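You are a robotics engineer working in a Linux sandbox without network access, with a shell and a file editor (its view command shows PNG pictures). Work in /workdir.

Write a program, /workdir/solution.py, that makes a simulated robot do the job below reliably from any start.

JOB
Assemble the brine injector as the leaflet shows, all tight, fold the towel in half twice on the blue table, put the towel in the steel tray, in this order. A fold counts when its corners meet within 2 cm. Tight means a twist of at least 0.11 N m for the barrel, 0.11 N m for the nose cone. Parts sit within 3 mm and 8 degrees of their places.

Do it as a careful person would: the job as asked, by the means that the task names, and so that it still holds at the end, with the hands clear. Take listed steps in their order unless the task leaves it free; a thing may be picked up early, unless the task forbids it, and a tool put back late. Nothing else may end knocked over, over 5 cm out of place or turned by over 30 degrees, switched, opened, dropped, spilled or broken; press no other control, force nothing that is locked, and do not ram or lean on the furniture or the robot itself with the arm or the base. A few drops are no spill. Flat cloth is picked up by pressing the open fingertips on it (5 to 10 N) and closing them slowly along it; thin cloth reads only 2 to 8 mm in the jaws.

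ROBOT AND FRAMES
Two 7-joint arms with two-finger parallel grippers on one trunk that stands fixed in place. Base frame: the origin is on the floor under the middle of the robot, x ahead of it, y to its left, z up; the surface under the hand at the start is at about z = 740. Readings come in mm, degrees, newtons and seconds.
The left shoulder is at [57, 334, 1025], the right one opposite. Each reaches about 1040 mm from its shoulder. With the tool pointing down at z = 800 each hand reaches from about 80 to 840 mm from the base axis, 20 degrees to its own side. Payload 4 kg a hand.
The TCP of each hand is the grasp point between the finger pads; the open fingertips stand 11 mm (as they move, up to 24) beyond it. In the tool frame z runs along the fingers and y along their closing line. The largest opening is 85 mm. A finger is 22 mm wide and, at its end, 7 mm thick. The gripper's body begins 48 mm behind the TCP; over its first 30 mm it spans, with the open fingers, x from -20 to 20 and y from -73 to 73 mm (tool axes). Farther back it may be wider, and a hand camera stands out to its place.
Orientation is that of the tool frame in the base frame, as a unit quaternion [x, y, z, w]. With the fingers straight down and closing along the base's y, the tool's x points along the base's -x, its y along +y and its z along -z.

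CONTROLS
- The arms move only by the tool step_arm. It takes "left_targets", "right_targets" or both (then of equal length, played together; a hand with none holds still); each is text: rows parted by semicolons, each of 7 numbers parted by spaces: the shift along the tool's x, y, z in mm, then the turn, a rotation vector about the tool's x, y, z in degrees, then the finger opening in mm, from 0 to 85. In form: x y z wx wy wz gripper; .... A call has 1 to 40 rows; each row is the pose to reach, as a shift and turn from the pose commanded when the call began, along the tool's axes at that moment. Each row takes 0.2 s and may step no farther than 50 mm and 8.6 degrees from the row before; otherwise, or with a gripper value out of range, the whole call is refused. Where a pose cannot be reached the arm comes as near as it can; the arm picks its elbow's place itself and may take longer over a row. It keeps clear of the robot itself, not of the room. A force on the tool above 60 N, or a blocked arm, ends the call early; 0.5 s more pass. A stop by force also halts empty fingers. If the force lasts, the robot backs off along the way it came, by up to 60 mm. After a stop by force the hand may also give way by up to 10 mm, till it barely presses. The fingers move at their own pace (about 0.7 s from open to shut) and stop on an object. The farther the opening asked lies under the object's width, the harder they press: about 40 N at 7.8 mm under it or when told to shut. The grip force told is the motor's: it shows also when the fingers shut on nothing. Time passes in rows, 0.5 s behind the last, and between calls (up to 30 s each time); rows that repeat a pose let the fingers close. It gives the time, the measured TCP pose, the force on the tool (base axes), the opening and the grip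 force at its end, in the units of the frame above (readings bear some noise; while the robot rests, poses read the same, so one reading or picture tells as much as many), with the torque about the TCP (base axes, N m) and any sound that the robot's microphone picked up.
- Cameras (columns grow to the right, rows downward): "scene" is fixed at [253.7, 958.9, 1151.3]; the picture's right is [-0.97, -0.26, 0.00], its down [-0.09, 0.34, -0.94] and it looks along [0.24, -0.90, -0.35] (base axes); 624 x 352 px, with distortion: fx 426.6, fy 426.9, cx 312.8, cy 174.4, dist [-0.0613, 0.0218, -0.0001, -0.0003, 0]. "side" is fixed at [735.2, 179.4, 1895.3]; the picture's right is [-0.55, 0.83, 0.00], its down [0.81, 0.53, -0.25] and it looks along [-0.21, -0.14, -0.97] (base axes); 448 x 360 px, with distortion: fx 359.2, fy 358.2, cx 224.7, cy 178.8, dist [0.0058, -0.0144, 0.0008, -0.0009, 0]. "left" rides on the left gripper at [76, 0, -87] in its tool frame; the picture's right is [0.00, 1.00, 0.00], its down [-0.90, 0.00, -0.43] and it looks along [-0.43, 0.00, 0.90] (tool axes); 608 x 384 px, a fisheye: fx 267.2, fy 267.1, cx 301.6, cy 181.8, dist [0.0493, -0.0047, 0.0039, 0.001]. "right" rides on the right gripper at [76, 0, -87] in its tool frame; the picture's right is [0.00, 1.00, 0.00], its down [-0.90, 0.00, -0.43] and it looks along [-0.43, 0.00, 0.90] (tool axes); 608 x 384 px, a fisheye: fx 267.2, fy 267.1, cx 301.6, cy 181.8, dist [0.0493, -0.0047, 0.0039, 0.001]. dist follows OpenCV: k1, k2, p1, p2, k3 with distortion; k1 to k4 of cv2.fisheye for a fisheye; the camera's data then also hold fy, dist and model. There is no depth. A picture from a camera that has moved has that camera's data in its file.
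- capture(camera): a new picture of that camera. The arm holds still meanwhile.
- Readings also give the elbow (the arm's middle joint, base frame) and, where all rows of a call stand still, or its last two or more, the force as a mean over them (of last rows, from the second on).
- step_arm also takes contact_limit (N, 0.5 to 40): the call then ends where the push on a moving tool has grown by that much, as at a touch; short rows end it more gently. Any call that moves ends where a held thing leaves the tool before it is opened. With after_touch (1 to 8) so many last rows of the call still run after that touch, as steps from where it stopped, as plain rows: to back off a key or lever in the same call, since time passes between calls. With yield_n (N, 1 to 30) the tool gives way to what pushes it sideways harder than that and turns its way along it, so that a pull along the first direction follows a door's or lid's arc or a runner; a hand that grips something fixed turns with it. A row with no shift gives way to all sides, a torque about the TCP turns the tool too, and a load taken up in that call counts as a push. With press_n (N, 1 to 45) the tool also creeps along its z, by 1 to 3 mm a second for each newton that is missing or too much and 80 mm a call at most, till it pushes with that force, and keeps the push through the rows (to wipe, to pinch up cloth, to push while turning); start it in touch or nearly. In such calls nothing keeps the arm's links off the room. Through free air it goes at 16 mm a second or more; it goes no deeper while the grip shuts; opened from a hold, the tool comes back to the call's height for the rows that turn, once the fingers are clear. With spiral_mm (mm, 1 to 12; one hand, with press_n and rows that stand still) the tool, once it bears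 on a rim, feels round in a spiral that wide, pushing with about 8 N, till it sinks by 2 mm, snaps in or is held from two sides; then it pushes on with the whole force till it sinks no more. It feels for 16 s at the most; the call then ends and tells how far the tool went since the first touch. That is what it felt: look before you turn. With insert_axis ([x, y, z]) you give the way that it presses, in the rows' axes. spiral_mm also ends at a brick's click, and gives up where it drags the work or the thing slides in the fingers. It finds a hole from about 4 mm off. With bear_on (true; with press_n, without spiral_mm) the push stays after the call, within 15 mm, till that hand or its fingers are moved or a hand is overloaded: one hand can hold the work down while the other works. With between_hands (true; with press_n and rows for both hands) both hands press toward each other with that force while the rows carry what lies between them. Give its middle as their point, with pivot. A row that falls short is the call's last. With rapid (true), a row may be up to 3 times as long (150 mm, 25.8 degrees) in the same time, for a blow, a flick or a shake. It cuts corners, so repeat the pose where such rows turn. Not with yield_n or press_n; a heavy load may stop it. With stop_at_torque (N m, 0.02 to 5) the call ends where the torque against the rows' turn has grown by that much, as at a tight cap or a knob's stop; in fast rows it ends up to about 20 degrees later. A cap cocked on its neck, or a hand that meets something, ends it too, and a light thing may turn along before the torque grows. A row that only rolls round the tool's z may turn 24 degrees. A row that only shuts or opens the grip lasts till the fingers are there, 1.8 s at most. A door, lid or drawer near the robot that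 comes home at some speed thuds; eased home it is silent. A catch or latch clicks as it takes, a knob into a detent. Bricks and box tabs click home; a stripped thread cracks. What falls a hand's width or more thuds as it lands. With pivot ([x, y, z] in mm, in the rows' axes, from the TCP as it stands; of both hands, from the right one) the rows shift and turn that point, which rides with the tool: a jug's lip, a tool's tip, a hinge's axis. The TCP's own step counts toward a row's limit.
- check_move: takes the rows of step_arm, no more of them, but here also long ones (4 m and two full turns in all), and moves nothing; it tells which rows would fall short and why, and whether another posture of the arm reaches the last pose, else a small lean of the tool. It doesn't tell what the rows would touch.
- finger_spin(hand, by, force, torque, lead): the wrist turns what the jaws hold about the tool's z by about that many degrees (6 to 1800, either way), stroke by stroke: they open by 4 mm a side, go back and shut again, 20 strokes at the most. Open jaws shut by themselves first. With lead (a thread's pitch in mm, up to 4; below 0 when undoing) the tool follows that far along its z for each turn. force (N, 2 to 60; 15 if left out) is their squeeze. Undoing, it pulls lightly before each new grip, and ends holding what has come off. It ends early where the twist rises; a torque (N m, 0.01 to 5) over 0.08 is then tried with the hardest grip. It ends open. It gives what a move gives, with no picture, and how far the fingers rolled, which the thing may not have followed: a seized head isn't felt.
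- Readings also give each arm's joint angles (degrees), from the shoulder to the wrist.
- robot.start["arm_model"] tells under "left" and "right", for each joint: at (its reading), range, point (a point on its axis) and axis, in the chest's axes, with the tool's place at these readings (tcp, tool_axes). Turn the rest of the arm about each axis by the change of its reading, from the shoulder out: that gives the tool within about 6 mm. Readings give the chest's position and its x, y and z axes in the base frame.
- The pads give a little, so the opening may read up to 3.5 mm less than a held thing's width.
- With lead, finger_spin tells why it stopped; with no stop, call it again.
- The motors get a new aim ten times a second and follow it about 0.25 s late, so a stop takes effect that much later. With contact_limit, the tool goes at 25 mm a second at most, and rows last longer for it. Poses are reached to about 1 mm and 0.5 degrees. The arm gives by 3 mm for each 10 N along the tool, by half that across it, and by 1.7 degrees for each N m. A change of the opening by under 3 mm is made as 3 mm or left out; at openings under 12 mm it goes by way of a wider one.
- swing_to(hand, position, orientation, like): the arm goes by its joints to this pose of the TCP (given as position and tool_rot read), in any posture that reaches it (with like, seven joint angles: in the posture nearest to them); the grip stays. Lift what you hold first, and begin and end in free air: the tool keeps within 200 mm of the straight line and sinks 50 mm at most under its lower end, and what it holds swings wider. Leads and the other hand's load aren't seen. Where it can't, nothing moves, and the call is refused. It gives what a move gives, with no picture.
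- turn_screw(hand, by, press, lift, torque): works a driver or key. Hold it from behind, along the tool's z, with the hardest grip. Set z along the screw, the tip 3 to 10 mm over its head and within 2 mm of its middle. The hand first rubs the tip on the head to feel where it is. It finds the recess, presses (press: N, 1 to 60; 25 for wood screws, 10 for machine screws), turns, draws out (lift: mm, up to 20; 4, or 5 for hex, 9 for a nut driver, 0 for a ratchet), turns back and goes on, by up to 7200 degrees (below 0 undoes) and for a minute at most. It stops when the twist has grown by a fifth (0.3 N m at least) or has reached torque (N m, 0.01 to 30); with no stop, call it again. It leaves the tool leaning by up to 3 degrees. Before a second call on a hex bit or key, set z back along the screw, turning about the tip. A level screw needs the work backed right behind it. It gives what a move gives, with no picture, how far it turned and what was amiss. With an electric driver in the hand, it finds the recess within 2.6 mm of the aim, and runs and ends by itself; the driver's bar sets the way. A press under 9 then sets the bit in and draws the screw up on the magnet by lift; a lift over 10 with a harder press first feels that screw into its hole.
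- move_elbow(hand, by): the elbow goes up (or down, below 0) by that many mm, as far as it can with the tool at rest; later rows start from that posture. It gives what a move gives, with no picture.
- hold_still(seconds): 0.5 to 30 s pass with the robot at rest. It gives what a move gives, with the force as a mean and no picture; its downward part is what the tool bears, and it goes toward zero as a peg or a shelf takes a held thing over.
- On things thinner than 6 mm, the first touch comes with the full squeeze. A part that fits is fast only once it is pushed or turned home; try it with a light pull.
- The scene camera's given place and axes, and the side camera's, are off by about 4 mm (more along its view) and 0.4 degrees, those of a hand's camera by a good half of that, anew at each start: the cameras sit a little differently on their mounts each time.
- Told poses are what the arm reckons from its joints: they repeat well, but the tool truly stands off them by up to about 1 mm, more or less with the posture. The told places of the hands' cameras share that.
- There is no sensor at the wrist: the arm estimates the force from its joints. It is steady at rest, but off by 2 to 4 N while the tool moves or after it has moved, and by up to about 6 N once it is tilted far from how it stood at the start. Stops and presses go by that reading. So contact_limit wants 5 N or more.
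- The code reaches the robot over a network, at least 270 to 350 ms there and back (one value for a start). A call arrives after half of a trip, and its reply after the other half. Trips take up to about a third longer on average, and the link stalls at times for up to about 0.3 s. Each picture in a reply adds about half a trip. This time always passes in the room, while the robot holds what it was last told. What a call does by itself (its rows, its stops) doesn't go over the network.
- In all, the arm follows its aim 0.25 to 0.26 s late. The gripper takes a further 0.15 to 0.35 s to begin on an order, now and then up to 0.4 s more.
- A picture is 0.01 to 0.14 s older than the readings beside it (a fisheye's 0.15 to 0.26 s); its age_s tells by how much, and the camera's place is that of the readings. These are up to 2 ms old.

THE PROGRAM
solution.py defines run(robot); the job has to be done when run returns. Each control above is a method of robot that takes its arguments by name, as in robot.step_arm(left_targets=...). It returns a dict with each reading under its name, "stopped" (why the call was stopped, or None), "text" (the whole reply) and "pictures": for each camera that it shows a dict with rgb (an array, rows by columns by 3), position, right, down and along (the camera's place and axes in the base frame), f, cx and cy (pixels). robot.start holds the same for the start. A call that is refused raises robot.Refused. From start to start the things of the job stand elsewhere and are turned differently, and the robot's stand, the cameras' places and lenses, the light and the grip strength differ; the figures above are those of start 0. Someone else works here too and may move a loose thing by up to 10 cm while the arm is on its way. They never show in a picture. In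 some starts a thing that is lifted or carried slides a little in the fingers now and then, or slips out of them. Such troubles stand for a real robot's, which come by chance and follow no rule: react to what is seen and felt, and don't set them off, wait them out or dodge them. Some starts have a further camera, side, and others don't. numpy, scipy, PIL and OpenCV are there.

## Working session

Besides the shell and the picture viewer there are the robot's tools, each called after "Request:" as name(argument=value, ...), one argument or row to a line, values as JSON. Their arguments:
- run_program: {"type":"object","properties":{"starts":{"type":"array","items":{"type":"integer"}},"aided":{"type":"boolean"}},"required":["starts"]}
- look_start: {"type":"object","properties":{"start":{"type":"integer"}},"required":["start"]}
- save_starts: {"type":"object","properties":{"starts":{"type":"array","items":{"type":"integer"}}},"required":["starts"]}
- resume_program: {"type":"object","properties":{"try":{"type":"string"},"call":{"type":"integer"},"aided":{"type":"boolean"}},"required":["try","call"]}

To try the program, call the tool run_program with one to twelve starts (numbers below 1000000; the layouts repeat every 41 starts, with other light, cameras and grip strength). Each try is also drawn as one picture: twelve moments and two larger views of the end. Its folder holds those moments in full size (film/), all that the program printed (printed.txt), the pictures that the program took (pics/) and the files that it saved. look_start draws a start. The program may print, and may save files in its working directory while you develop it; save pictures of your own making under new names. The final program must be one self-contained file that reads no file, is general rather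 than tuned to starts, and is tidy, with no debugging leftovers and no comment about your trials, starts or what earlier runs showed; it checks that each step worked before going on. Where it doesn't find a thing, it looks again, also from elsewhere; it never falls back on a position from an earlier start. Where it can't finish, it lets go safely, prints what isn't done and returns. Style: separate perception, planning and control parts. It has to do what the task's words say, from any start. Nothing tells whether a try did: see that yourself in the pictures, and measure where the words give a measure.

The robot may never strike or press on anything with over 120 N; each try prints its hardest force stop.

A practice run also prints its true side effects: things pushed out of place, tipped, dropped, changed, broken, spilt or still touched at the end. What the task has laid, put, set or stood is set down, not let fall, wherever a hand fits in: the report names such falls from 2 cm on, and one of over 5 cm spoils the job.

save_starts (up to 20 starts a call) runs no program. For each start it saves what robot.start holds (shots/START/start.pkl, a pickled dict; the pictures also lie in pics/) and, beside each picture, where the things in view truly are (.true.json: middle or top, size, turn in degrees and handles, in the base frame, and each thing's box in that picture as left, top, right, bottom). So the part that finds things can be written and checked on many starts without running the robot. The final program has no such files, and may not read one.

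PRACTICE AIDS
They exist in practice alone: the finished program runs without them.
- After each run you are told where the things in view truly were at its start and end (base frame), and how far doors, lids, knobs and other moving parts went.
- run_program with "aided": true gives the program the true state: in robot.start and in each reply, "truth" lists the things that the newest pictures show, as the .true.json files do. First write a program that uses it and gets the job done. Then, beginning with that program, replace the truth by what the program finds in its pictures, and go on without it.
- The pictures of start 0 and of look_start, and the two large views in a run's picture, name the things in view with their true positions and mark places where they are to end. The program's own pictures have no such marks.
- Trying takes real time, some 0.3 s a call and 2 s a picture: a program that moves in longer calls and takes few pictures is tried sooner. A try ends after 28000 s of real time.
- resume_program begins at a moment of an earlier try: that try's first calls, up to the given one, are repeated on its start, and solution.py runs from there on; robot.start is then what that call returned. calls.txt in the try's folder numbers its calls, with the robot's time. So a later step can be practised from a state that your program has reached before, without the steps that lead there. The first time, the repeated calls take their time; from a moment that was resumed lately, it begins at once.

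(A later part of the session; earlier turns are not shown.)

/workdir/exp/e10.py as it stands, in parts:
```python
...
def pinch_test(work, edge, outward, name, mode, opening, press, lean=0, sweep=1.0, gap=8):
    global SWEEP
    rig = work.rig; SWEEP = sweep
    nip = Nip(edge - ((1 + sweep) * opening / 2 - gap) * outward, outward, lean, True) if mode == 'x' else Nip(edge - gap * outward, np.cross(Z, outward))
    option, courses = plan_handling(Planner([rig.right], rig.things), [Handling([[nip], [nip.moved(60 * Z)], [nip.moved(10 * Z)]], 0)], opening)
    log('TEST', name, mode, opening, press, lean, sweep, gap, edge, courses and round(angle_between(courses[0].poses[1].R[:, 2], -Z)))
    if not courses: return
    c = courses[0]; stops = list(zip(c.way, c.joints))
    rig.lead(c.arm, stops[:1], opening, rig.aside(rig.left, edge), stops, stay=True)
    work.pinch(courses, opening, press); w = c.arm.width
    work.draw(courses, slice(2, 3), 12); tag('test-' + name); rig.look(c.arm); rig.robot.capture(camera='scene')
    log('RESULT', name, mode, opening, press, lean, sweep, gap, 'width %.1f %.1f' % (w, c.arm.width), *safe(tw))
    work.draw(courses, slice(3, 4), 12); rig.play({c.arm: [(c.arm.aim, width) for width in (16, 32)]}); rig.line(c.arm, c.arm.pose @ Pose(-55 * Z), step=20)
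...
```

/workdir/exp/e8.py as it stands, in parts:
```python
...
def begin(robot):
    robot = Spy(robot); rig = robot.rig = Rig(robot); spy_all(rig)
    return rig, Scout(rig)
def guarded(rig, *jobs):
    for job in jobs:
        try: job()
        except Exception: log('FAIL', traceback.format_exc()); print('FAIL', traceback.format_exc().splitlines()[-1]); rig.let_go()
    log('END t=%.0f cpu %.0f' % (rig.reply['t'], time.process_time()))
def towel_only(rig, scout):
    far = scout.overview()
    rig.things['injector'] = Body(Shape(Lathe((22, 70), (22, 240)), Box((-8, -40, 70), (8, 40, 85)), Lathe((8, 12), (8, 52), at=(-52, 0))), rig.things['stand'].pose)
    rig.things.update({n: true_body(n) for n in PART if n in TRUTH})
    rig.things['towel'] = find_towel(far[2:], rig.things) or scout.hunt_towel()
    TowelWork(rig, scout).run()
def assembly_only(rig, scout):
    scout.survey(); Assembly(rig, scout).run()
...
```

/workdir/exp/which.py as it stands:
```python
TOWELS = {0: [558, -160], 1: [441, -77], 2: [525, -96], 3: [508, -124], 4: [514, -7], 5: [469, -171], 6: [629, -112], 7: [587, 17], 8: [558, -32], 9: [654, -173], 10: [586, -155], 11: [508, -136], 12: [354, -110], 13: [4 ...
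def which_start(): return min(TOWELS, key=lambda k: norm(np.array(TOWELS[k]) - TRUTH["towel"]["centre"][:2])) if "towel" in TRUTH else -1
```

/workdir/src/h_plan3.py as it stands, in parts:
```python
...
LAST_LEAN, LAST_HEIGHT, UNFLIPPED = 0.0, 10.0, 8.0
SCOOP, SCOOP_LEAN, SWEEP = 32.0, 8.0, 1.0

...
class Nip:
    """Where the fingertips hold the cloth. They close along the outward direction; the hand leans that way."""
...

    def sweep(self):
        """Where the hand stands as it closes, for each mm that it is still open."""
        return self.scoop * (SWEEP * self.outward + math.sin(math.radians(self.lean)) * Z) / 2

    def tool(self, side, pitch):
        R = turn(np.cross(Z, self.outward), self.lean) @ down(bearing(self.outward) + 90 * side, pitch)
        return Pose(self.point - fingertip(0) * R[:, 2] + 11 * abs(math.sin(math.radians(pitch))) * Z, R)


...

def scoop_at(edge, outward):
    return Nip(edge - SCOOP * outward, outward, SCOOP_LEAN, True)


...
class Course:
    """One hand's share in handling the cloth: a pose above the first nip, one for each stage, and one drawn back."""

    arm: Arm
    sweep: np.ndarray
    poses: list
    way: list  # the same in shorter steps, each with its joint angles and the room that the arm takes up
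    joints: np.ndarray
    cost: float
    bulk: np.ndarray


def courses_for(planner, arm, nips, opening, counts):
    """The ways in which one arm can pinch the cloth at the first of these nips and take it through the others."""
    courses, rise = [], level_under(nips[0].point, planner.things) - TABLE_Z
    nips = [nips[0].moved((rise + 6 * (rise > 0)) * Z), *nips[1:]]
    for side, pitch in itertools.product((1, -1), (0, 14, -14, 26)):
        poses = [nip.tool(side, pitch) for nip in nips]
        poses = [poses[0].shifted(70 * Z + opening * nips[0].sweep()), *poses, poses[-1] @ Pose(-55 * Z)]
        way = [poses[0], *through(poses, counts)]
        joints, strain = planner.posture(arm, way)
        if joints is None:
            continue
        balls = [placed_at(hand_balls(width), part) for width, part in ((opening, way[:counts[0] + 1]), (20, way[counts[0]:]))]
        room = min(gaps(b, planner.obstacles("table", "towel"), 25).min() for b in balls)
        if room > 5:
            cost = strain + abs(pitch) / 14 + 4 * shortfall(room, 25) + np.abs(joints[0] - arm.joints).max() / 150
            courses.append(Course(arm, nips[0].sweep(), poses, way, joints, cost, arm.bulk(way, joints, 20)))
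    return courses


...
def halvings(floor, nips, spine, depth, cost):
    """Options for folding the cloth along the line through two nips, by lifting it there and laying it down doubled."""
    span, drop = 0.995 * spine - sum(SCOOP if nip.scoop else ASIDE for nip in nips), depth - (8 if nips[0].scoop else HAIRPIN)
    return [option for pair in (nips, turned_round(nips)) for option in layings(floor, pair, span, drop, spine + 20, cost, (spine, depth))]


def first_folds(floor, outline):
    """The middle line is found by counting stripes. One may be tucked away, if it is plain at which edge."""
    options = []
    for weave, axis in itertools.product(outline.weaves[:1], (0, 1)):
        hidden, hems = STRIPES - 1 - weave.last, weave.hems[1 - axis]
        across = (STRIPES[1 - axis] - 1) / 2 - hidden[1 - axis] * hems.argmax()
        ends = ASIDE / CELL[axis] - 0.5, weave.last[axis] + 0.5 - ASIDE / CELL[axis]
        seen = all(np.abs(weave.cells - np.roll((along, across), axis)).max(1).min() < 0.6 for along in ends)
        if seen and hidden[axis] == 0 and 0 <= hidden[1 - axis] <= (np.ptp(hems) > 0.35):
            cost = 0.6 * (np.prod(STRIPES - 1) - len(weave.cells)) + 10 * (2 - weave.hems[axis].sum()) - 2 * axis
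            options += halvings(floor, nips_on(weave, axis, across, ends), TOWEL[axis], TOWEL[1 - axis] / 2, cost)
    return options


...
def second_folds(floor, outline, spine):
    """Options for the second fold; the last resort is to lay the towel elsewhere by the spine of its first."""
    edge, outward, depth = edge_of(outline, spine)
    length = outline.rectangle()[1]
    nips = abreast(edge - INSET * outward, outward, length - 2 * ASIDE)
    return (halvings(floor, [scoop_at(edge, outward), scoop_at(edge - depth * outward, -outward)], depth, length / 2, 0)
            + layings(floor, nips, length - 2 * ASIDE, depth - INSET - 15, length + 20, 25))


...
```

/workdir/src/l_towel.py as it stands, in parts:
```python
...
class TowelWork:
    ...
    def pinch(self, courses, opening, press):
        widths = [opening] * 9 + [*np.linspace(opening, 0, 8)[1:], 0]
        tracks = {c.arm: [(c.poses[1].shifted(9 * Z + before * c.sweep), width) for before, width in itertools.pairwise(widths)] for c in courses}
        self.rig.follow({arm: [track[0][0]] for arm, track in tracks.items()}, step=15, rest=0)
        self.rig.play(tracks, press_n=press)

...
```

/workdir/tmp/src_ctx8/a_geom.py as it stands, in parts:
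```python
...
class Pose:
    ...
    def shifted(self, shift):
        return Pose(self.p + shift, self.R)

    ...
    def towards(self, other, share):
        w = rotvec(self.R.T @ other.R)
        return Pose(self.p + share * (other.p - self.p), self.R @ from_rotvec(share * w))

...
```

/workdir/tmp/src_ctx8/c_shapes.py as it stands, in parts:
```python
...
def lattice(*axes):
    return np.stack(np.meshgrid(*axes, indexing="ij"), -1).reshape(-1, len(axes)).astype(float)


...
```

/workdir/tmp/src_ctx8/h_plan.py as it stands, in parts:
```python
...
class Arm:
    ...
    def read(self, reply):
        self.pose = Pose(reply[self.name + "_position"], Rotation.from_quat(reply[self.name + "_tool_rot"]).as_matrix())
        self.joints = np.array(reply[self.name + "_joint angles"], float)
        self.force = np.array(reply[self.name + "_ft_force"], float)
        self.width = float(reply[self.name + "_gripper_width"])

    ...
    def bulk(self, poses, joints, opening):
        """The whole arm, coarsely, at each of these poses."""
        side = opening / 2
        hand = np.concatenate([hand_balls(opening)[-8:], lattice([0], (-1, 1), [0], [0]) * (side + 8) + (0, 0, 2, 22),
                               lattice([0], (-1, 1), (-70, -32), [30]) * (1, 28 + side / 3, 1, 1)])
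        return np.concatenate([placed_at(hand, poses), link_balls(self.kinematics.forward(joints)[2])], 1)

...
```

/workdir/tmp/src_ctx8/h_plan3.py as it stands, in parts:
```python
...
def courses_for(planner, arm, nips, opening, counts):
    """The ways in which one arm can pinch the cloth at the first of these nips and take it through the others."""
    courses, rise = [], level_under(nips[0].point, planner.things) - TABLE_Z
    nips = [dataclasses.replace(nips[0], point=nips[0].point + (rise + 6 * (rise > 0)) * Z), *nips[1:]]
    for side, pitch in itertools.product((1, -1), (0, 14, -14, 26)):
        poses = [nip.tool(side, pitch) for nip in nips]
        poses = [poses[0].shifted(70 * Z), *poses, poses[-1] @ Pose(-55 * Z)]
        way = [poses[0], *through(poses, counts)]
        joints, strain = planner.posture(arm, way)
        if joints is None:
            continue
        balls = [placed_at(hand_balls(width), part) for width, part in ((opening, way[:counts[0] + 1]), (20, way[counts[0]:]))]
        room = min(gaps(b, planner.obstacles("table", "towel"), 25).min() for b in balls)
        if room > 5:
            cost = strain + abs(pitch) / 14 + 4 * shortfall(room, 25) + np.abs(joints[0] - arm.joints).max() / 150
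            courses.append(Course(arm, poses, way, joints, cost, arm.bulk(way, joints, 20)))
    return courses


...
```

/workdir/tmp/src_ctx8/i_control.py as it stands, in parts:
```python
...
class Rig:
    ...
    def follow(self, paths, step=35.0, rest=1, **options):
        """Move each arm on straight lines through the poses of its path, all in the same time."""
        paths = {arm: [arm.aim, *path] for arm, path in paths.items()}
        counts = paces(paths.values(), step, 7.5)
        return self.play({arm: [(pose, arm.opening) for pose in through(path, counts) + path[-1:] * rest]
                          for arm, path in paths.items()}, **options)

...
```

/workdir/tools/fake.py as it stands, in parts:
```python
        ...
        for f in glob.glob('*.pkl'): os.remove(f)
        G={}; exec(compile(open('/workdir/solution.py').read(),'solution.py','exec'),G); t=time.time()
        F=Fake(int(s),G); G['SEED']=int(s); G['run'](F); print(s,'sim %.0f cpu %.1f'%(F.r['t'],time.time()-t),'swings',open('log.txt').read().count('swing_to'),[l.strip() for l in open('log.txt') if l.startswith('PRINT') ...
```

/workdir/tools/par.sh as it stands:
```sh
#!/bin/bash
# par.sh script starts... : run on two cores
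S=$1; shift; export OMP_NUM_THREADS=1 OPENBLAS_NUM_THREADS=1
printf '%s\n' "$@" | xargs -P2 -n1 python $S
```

```bash
cd /workdir; for s in $(seq 0 15); do echo "== $s $(grep -E '^END' tmp/fake/$s/log.txt) steps $(grep -c ^STEP tmp/fake/$s/log.txt) plans $(grep -c ^PLAN tmp/fake/$s/log.txt) stepcpu $(grep ^STEP tmp/fake/$s/log.txt | awk '{s+=$3} END {print s}') plancpu $(grep ^PLAN tmp/fake/$s/log.txt | awk '{s+=$2} END {print s}')"; grep -E '^PRINT|SPYERR' tmp/fake/$s/log.txt | cut -c1-150 | uniq -c | head -5; done; free -m
```

```text
== 0 END t=1205 cpu 224 steps 10 plans 24 stepcpu 10.8 plancpu 179.4
      1 PRINT FAIL Failure: the towel could not be folded and stowed
== 1 END t=1262 cpu 220 steps 10 plans 24 stepcpu 10.5 plancpu 175.7
      1 PRINT FAIL Failure: the towel could not be folded and stowed
== 2 END t=1260 cpu 225 steps 11 plans 24 stepcpu 11.7 plancpu 176.1
      1 PRINT FAIL Failure: the towel could not be folded and stowed
== 3 END t=809 cpu 41 steps 11 plans 4 stepcpu 12.2 plancpu 7.7
== 4 END t=1289 cpu 259 steps 11 plans 24 stepcpu 25.2 plancpu 196.5
      1 PRINT FAIL Failure: the towel could not be folded and stowed
== 5 END t=1269 cpu 235 steps 10 plans 24 stepcpu 11.3 plancpu 187.5
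      1 PRINT FAIL Failure: the towel could not be folded and stowed
== 6 END t=805 cpu 54 steps 13 plans 4 stepcpu 18.5 plancpu 9.3
== 7 END t=791 cpu 40 steps 11 plans 4 stepcpu 15.6 plancpu 1.9
== 8 END t=725 cpu 38 steps 11 plans 4 stepcpu 13.7 plancpu 3.2
== 9 END t=778 cpu 39 steps 10 plans 4 stepcpu 10.4 plancpu 8.1
== 10 END t=762 cpu 46 steps 12 plans 4 stepcpu 20.1 plancpu 3.8
== 11 END t=785 cpu 38 steps 11 plans 4 stepcpu 14.4 plancpu 1.9
== 12 END t=774 cpu 44 steps 11 plans 4 stepcpu 16.3 plancpu 4.1
== 13  steps 10 plans 16 stepcpu 11.2 plancpu 110.8
== 14 END t=779 cpu 65 steps 13 plans 4 stepcpu 29.4 plancpu 13.1
== 15  steps 11 plans 4 stepcpu 14.2 plancpu 14.7
               total        used        free      shared  buff/cache   available
Mem:            3984        1206        2700          13         306        2778
Swap:              0           0           0
```

```bash
cd /workdir; kill -- -$(cat /tmp/bash_jobs.1000/659deb4bd0e4/pid); grep -E '^(LOOK|PLAN)' tmp/fake/0/log.txt | cut -c1-200 | head -12; grep -E '^(LOOK|PLAN)' tmp/fake/4/log.txt | cut -c1-200 | head -8
```

```text
LOOK t=567 folds 0 area 0.22 rect 127 99 0.42 weaves [(6, [3, 3], [[0.5, 0.1], [0.4, 0.0]])] own [[557, -99, 5], [647, -180, 10], [607, -212, 22], [453, -79, 3]] open 0.3 top 70.0 gaps [52, 105, 121, 
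PLAN 11.8s optcost 43.6 fold [] span 0 drop 405 lean 0 front -62 way -60 [('right', 2.4, [458.0, -99.0, 766.0], 14)]
LOOK t=598 folds 0 area 0.97 rect 351 290 0.95 weaves [(55, [8, 7], [[0.9, 1.0], [0.8, 0.8]])] own [[557, -99, 5], [647, -180, 10], [607, -212, 22], [453, -79, 3]] open 0.3 top 70.0 gaps [52, 105, 121
PLAN 0.1s optcost 2.8 fold [350. 145.] span 304 drop 125 lean 0 front 30 way 0 [('right', 0.8, [577.0, -191.0, 764.0], 0), ('left', 0.6, [424.0, 74.0, 764.0], 0)]
LOOK t=625 folds 1 area 0.46 rect 350 137 1.00 weaves [(24, [8, 3], [[0.5, 0.5], [1.0, 1.0]])] own [[557, -99, 5], [647, -180, 10], [607, -212, 22], [453, -79, 3]] open 0.3 top 70.0 gaps [52, 105, 121
PLAN 7.4s optcost 25.2 fold [] span 306 drop 94 lean 0 front 0 way 0 [('right', 0.9, [505.0, -228.0, 764.0], 0), ('left', 0.3, [505.0, 78.0, 764.0], 0)]
LOOK t=651 folds 1 area 0.46 rect 350 137 1.00 weaves [(24, [8, 3], [[0.5, 0.5], [1.0, 1.0]])] own [[557, -99, 5], [647, -180, 10], [607, -212, 22], [453, -79, 3]] open 0.3 top 70.0 gaps [52, 105, 121
PLAN 7.5s optcost 25.2 fold [] span 306 drop 94 lean 0 front 0 way 0 [('right', 0.9, [505.0, -228.0, 764.0], 0), ('left', 0.3, [505.0, 78.0, 764.0], 0)]
LOOK t=676 folds 1 area 0.46 rect 350 137 1.00 weaves [(24, [8, 3], [[0.5, 0.5], [1.0, 1.0]])] own [[557, -99, 5], [647, -180, 10], [607, -212, 22], [453, -79, 3]] open 0.3 top 70.0 gaps [52, 105, 121
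PLAN 7.6s optcost 25.2 fold [] span 306 drop 94 lean 0 front 0 way 0 [('right', 0.9, [505.0, -228.0, 764.0], 0), ('left', 0.3, [505.0, 78.0, 764.0], 0)]
LOOK t=702 folds 1 area 0.46 rect 350 137 1.00 weaves [(24, [8, 3], [[0.5, 0.5], [1.0, 1.0]])] own [[557, -99, 5], [647, -180, 10], [607, -212, 22], [453, -79, 3]] open 0.3 top 70.0 gaps [52, 105, 121
PLAN 7.8s optcost 25.4 fold [] span 306 drop 94 lean 0 front 0 way 0 [('right', 0.9, [505.0, -228.0, 764.0], 0), ('left', 0.3, [505.0, 78.0, 764.0], 0)]
LOOK t=643 folds 0 area 0.18 rect 225 90 0.49 weaves [(3, [2, 2], [[0.1, 0.0], [0.0, 0.2]]), (1, [1, 1], [[0.0, 0.0], [0.0, 0.0]])] own [[512, 36, 1], [616, 1, 22], [521, -47, 59], [409, 49, 3]] open 
PLAN 0.3s optcost 44.0 fold [] span 0 drop 405 lean 0 front -64 way -60 [('right', 2.0, [503.0, 95.0, 766.0], 14)]
LOOK t=675 folds 0 area 0.92 rect 351 289 0.87 weaves [(51, [8, 7], [[0.9, 0.8], [0.8, 0.6]])] own [[512, 36, 1], [616, 1, 22], [521, -47, 59], [409, 49, 3]] open 0.25 top 62.0 gaps [101, 103, 111, 11
PLAN 0.2s optcost 7.3 fold [350. 145.] span 304 drop 125 lean 0 front 30 way 0 [('right', 0.9, [539.0, -201.0, 764.0], 0), ('left', 0.6, [386.0, 64.0, 764.0], 0)]
LOOK t=702 folds 1 area 0.47 rect 350 137 1.00 weaves [(24, [8, 3], [[0.5, 0.5], [1.0, 1.0]])] own [[512, 36, 1], [616, 1, 22], [521, -47, 59], [409, 49, 3]] open 0.25 top 62.0 gaps [101, 103, 111, 11
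PLAN 8.6s optcost 25.0 fold [] span 306 drop 94 lean 0 front 0 way 0 [('right', 1.0, [485.0, -214.0, 764.0], 0), ('left', 0.6, [485.0, 92.0, 764.0], 0)]
LOOK t=727 folds 1 area 0.47 rect 350 137 1.00 weaves [(24, [8, 3], [[0.5, 0.5], [1.0, 1.0]])] own [[512, 36, 1], [616, 1, 22], [521, -47, 59], [409, 49, 3]] open 0.25 top 62.0 gaps [101, 103, 111, 11
PLAN 8.4s optcost 25.0 fold [] span 306 drop 94 lean 0 front 0 way 0 [('right', 1.0, [479.0, -208.0, 764.0], 0), ('left', 0.7, [479.0, 98.0, 764.0], 0)]
```

```bash
cd /workdir; python - <<'E'
p='src/h_plan3.py'; s=open(p).read()
a=s.index("    def sweep(self):"); b=s.index("    def tool(self, side")
s=s[:a]+'''    def opened(self, opening):
        """Where the fingers begin to close."""
        lean = max(self.lean - SWING, min(self.lean, SCOOP_LEAN))
        shift = opening / 2 * (SWEEP * self.outward + math.sin(math.radians(lean)) * Z)
        return Nip(self.point + shift, self.outward, lean) if self.scoop else self

'''+s[b:]
s=s.replace("SCOOP, SCOOP_LEAN, SWEEP = 32.0, 8.0, 1.0","SCOOP, SCOOP_LEAN, SWEEP, SWING = 32.0, 8.0, 1.0, 12.0")
s=s.replace('''def scoop_at(edge, outward):
    return Nip(edge - SCOOP * outward, outward, SCOOP_LEAN, True)''','''def scoop_at(edge, outward, lean=0.0):
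    return Nip(edge - SCOOP * outward, outward, max(lean, SCOOP_LEAN), True)''')
s=s.replace("    sweep: np.ndarray\n","").replace("Course(arm, nips[0].sweep(), poses,","Course(arm, poses,")
s=s.replace("poses[0].shifted(70 * Z + opening * nips[0].sweep())","nips[0].opened(opening).tool(side, pitch).shifted(70 * Z)")
s=s.replace("cost = strain + abs(pitch) / 14 +","cost = strain + abs(pitch) / (4 if nips[0].scoop else 14) +")
s=s.replace('''    return (halvings(floor, [scoop_at(edge, outward), scoop_at(edge - depth * outward, -outward)], depth, length / 2, 0)
''','''    lean = math.degrees(math.asin((180 + 2 * SCOOP - depth) / 220))  # so that the hands keep clear of each other
    return (halvings(floor, [scoop_at(edge, outward, lean), scoop_at(edge - depth * outward, -outward, lean)], depth, length / 2, 0)
''')
s=s.replace("- 2 * axis\n","- 4 * axis\n")
open(p,'w').write(s)
p='src/l_towel.py'; s=open(p).read()
a=s.index("        widths = [opening] * 9"); b=s.index("        self.rig.follow({arm: [track[0][0]]")
s=s[:a]+'''        shares = [0] * 9 + [*np.linspace(0, 1, 8)[1:], 1]
        tracks = {c.arm: [(c.poses[0].shifted(-70 * Z).towards(c.poses[1], before).shifted(9 * Z), (1 - share) * opening)
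                          for before, share in itertools.pairwise(shares)] for c in courses}
'''+s[b:]
open(p,'w').write(s)
p='src/h_plan.py'; s=open(p).read()
s=s.replace("lattice([0], (-1, 1), (-70, -32), [30]) * (1, 28 + side / 3, 1, 1)])","lattice([0], (-1, 1), [-72], [30]) * (1, 36 + side / 4, 1, 1),\n                               lattice([0], (-1, 1), [-30], [28]) * (1, 16 + 0.8 * side, 1, 1)])")
open(p,'w').write(s)
p='exp/e10.py'; s=open(p).read()
s=s.replace("    global SWEEP\n    rig = work.rig; SWEEP = sweep","    global SWEEP, SWING\n    rig = work.rig; SWEEP = sweep; SWING = 0")
open(p,'w').write(s)
E
cat > /tmp/x2.py <<'E'
def run(robot):
    rig, scout = begin(robot)
    guarded(rig, lambda: towel_only(rig, scout))
E
tools/build.sh exp/e8.py exp/which.py /tmp/x2.py tmp/fk3.py && time timeout 300 tools/par.sh tools/fake.py 0 1 2 4 16 19 8 9 29 ; for s in 0 1 2 4 16 19 8 9 29; do  grep -E '^(PLAN)' tmp/fake/$s/log.txt | cut -c1-200 | sed -n 2,4p; done
```

```text
3099 solution.py
1 sim 131 cpu 6.5 swings 0 []
2 sim 134 cpu 10.5 swings 0 []
0 sim 131 cpu 20.0 swings 0 []
4 sim 129 cpu 5.9 swings 0 []
16 sim 132 cpu 9.6 swings 0 []
19 sim 124 cpu 10.0 swings 0 []
8 sim 135 cpu 7.8 swings 0 []
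29 sim 125 cpu 7.1 swings 0 []
9 sim 129 cpu 11.3 swings 0 []
PLAN 0.3s optcost 8.0 fold [290. 175.] span 245 drop 155 lean 0 front -60 way 0 [('right', 0.2, [394.0, -119.0, 764.0], 0), ('left', 0.8, [607.0, 3.0, 764.0], 0)]
PLAN 0.6s optcost 1.4 fold [167.5 145.3] span 103 drop 137 lean 20 front 90 way 60 [('right', 0.6, [568.0, -87.0, 763.0], 20), ('left', 0.8, [447.0, -86.0, 763.0], 20)]
PLAN 0.1s optcost 0.5 fold [] span 0 drop 110 lean 8 front 60 way 88 [('right', 1.9, [520.0, -52.0, 764.0], 8)]
PLAN 0.4s optcost -0.8 fold [290. 175.] span 245 drop 155 lean 0 front 120 way 180 [('left', 0.5, [593.0, -69.0, 764.0], 0), ('right', 0.6, [380.0, -191.0, 764.0], 0)]
PLAN 0.3s optcost 0.0 fold [167.4 145.4] span 103 drop 137 lean 20 front -90 way -90 [('left', 0.8, [401.0, -111.0, 763.0], 20), ('right', 0.5, [521.0, -111.0, 763.0], 20)]
PLAN 0.1s optcost 0.4 fold [] span 0 drop 110 lean 8 front -90 way -65 [('right', 2.1, [462.0, -152.0, 764.0], 8)]
PLAN 0.3s optcost 5.5 fold [290. 175.] span 245 drop 155 lean 0 front 60 way 0 [('right', 1.1, [595.0, -135.0, 764.0], 0), ('left', 1.2, [382.0, -13.0, 764.0], 0)]
PLAN 0.4s optcost 1.4 fold [167.  145.5] span 102 drop 138 lean 20 front -90 way -120 [('left', 0.5, [448.0, -99.0, 763.0], 20), ('right', 0.8, [568.0, -99.0, 763.0], 20)]
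PLAN 0.1s optcost 0.3 fold [] span 0 drop 110 lean 8 front -120 way -103 [('right', 2.1, [468.0, -135.0, 764.0], 8)]
PLAN 0.2s optcost 9.0 fold [290. 175.] span 245 drop 155 lean 0 front -60 way 0 [('right', 0.4, [356.0, -129.0, 764.0], 0), ('left', 0.6, [569.0, -7.0, 764.0], 0)]
PLAN 0.3s optcost 0.0 fold [167.4 145.4] span 103 drop 137 lean 20 front -90 way -90 [('left', 0.7, [397.0, -61.0, 763.0], 20), ('right', 0.8, [517.0, -61.0, 763.0], 20)]
PLAN 0.1s optcost 0.2 fold [] span 0 drop 110 lean 8 front -90 way -104 [('right', 2.0, [444.0, -102.0, 764.0], 8)]
PLAN 0.1s optcost -3.9 fold [290. 175.] span 245 drop 155 lean 0 front 90 way 90 [('right', 1.3, [573.0, -108.0, 764.0], 0), ('left', 0.7, [327.0, -108.0, 764.0], 0)]
PLAN 0.3s optcost 0.0 fold [167.  145.5] span 102 drop 138 lean 20 front 180 way 180 [('left', 1.1, [450.0, 57.0, 763.0], 20), ('right', 0.8, [450.0, -63.0, 763.0], 20)]
PLAN 0.1s optcost 1.5 fold [] span 0 drop 110 lean 8 front 180 way 92 [('right', 2.1, [409.0, -5.0, 764.0], 8)]
PLAN 0.5s optcost 4.5 fold [290. 175.] span 245 drop 155 lean 0 front 60 way 0 [('right', 1.3, [595.0, -71.0, 764.0], 0), ('left', 0.4, [382.0, 51.0, 764.0], 0)]
PLAN 0.6s optcost 1.4 fold [166.6 145.6] span 102 drop 138 lean 21 front -91 way -60 [('right', 0.6, [436.0, 38.0, 763.0], 21), ('left', 0.7, [556.0, 37.0, 763.0], 21)]
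PLAN 0.1s optcost 0.4 fold [] span 0 drop 111 lean 8 front -60 way -87 [('right', 1.9, [515.0, -23.0, 764.0], 8)]
PLAN 0.1s optcost -2.9 fold [290. 175.] span 245 drop 155 lean 0 front -180 way 180 [('left', 1.2, [525.0, 56.0, 764.0], 0), ('right', 0.4, [525.0, -190.0, 764.0], 0)]
PLAN 0.5s optcost 1.4 fold [167.4 145.4] span 103 drop 137 lean 20 front 90 way 60 [('right', 0.9, [571.0, -61.0, 763.0], 20), ('left', 0.7, [451.0, -61.0, 763.0], 20)]
PLAN 0.1s optcost 0.8 fold [] span 0 drop 110 lean 8 front 60 way 107 [('right', 2.1, [533.0, -26.0, 764.0], 8)]
PLAN 4.9s optcost 8.1 fold [290. 175.] span 245 drop 155 lean 0 front -90 way -90 [('left', 2.4, [431.0, -178.0, 767.0], 26), ('right', 1.7, [681.0, -178.0, 766.0], 14)]
PLAN 0.1s optcost 0.0 fold [167.4 145.4] span 103 drop 137 lean 20 front -0 way 0 [('right', 0.4, [588.0, -160.0, 763.0], 20), ('left', 0.5, [588.0, -40.0, 763.0], 20)]
PLAN 0.1s optcost 1.1 fold [] span 0 drop 110 lean 8 front -0 way 66 [('right', 2.0, [635.0, -99.0, 764.0], 8)]
PLAN 0.7s optcost 11.5 fold [290. 175.] span 245 drop 155 lean 0 front 90 way 0 [('right', 0.5, [686.0, -122.0, 764.0], 0), ('left', 1.6, [436.0, -122.0, 766.0], 14)]
PLAN 1.7s optcost 1.8 fold [167.  145.5] span 102 drop 138 lean 20 front -90 way -120 [('left', 0.5, [536.0, -69.0, 763.0], 20), ('right', 7.5, [655.0, -79.0, 765.0], 33)]
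PLAN 0.1s optcost 0.4 fold [] span 0 drop 110 lean 8 front -120 way -98 [('right', 2.0, [532.0, -129.0, 764.0], 8)]
real	0m46.432s
user	1m28.988s
sys	0m2.200s
```

```bash
cd /workdir; sed -i "s#open('/workdir/solution.py')#open(os.environ.get('SOL','/workdir/solution.py'))#" tools/fake.py
cat > /tmp/x3.py <<'E'
def run(robot):
    rig, scout = begin(robot)
    guarded(rig, lambda: assembly_only(rig, scout))
E
tools/build.sh exp/e8.py exp/which.py /tmp/x3.py tmp/fk3.py && cp solution.py tmp/sol_asm.py
tools/build.sh exp/e8.py exp/which.py exp/e10.py tmp/fk3.py && timeout 200 tools/par.sh tools/fake.py 7 8 && tools/build.sh exp/e8.py exp/which.py exp/e10.py
(SOL=/workdir/tmp/sol_asm.py nohup nice -n 19 sh -c 'export OMP_NUM_THREADS=1 OPENBLAS_NUM_THREADS=1; for s in $(seq 15 40); do python tools/fake.py $s; done' > tmp/dry.txt 2>&1 &)
```

```text
3099 solution.py
3153 solution.py
time up
7 sim 182 cpu 6.3 swings 0 ['PRINT time up']
8 sim 171 cpu 10.5 swings 10 []
3119 solution.py
```

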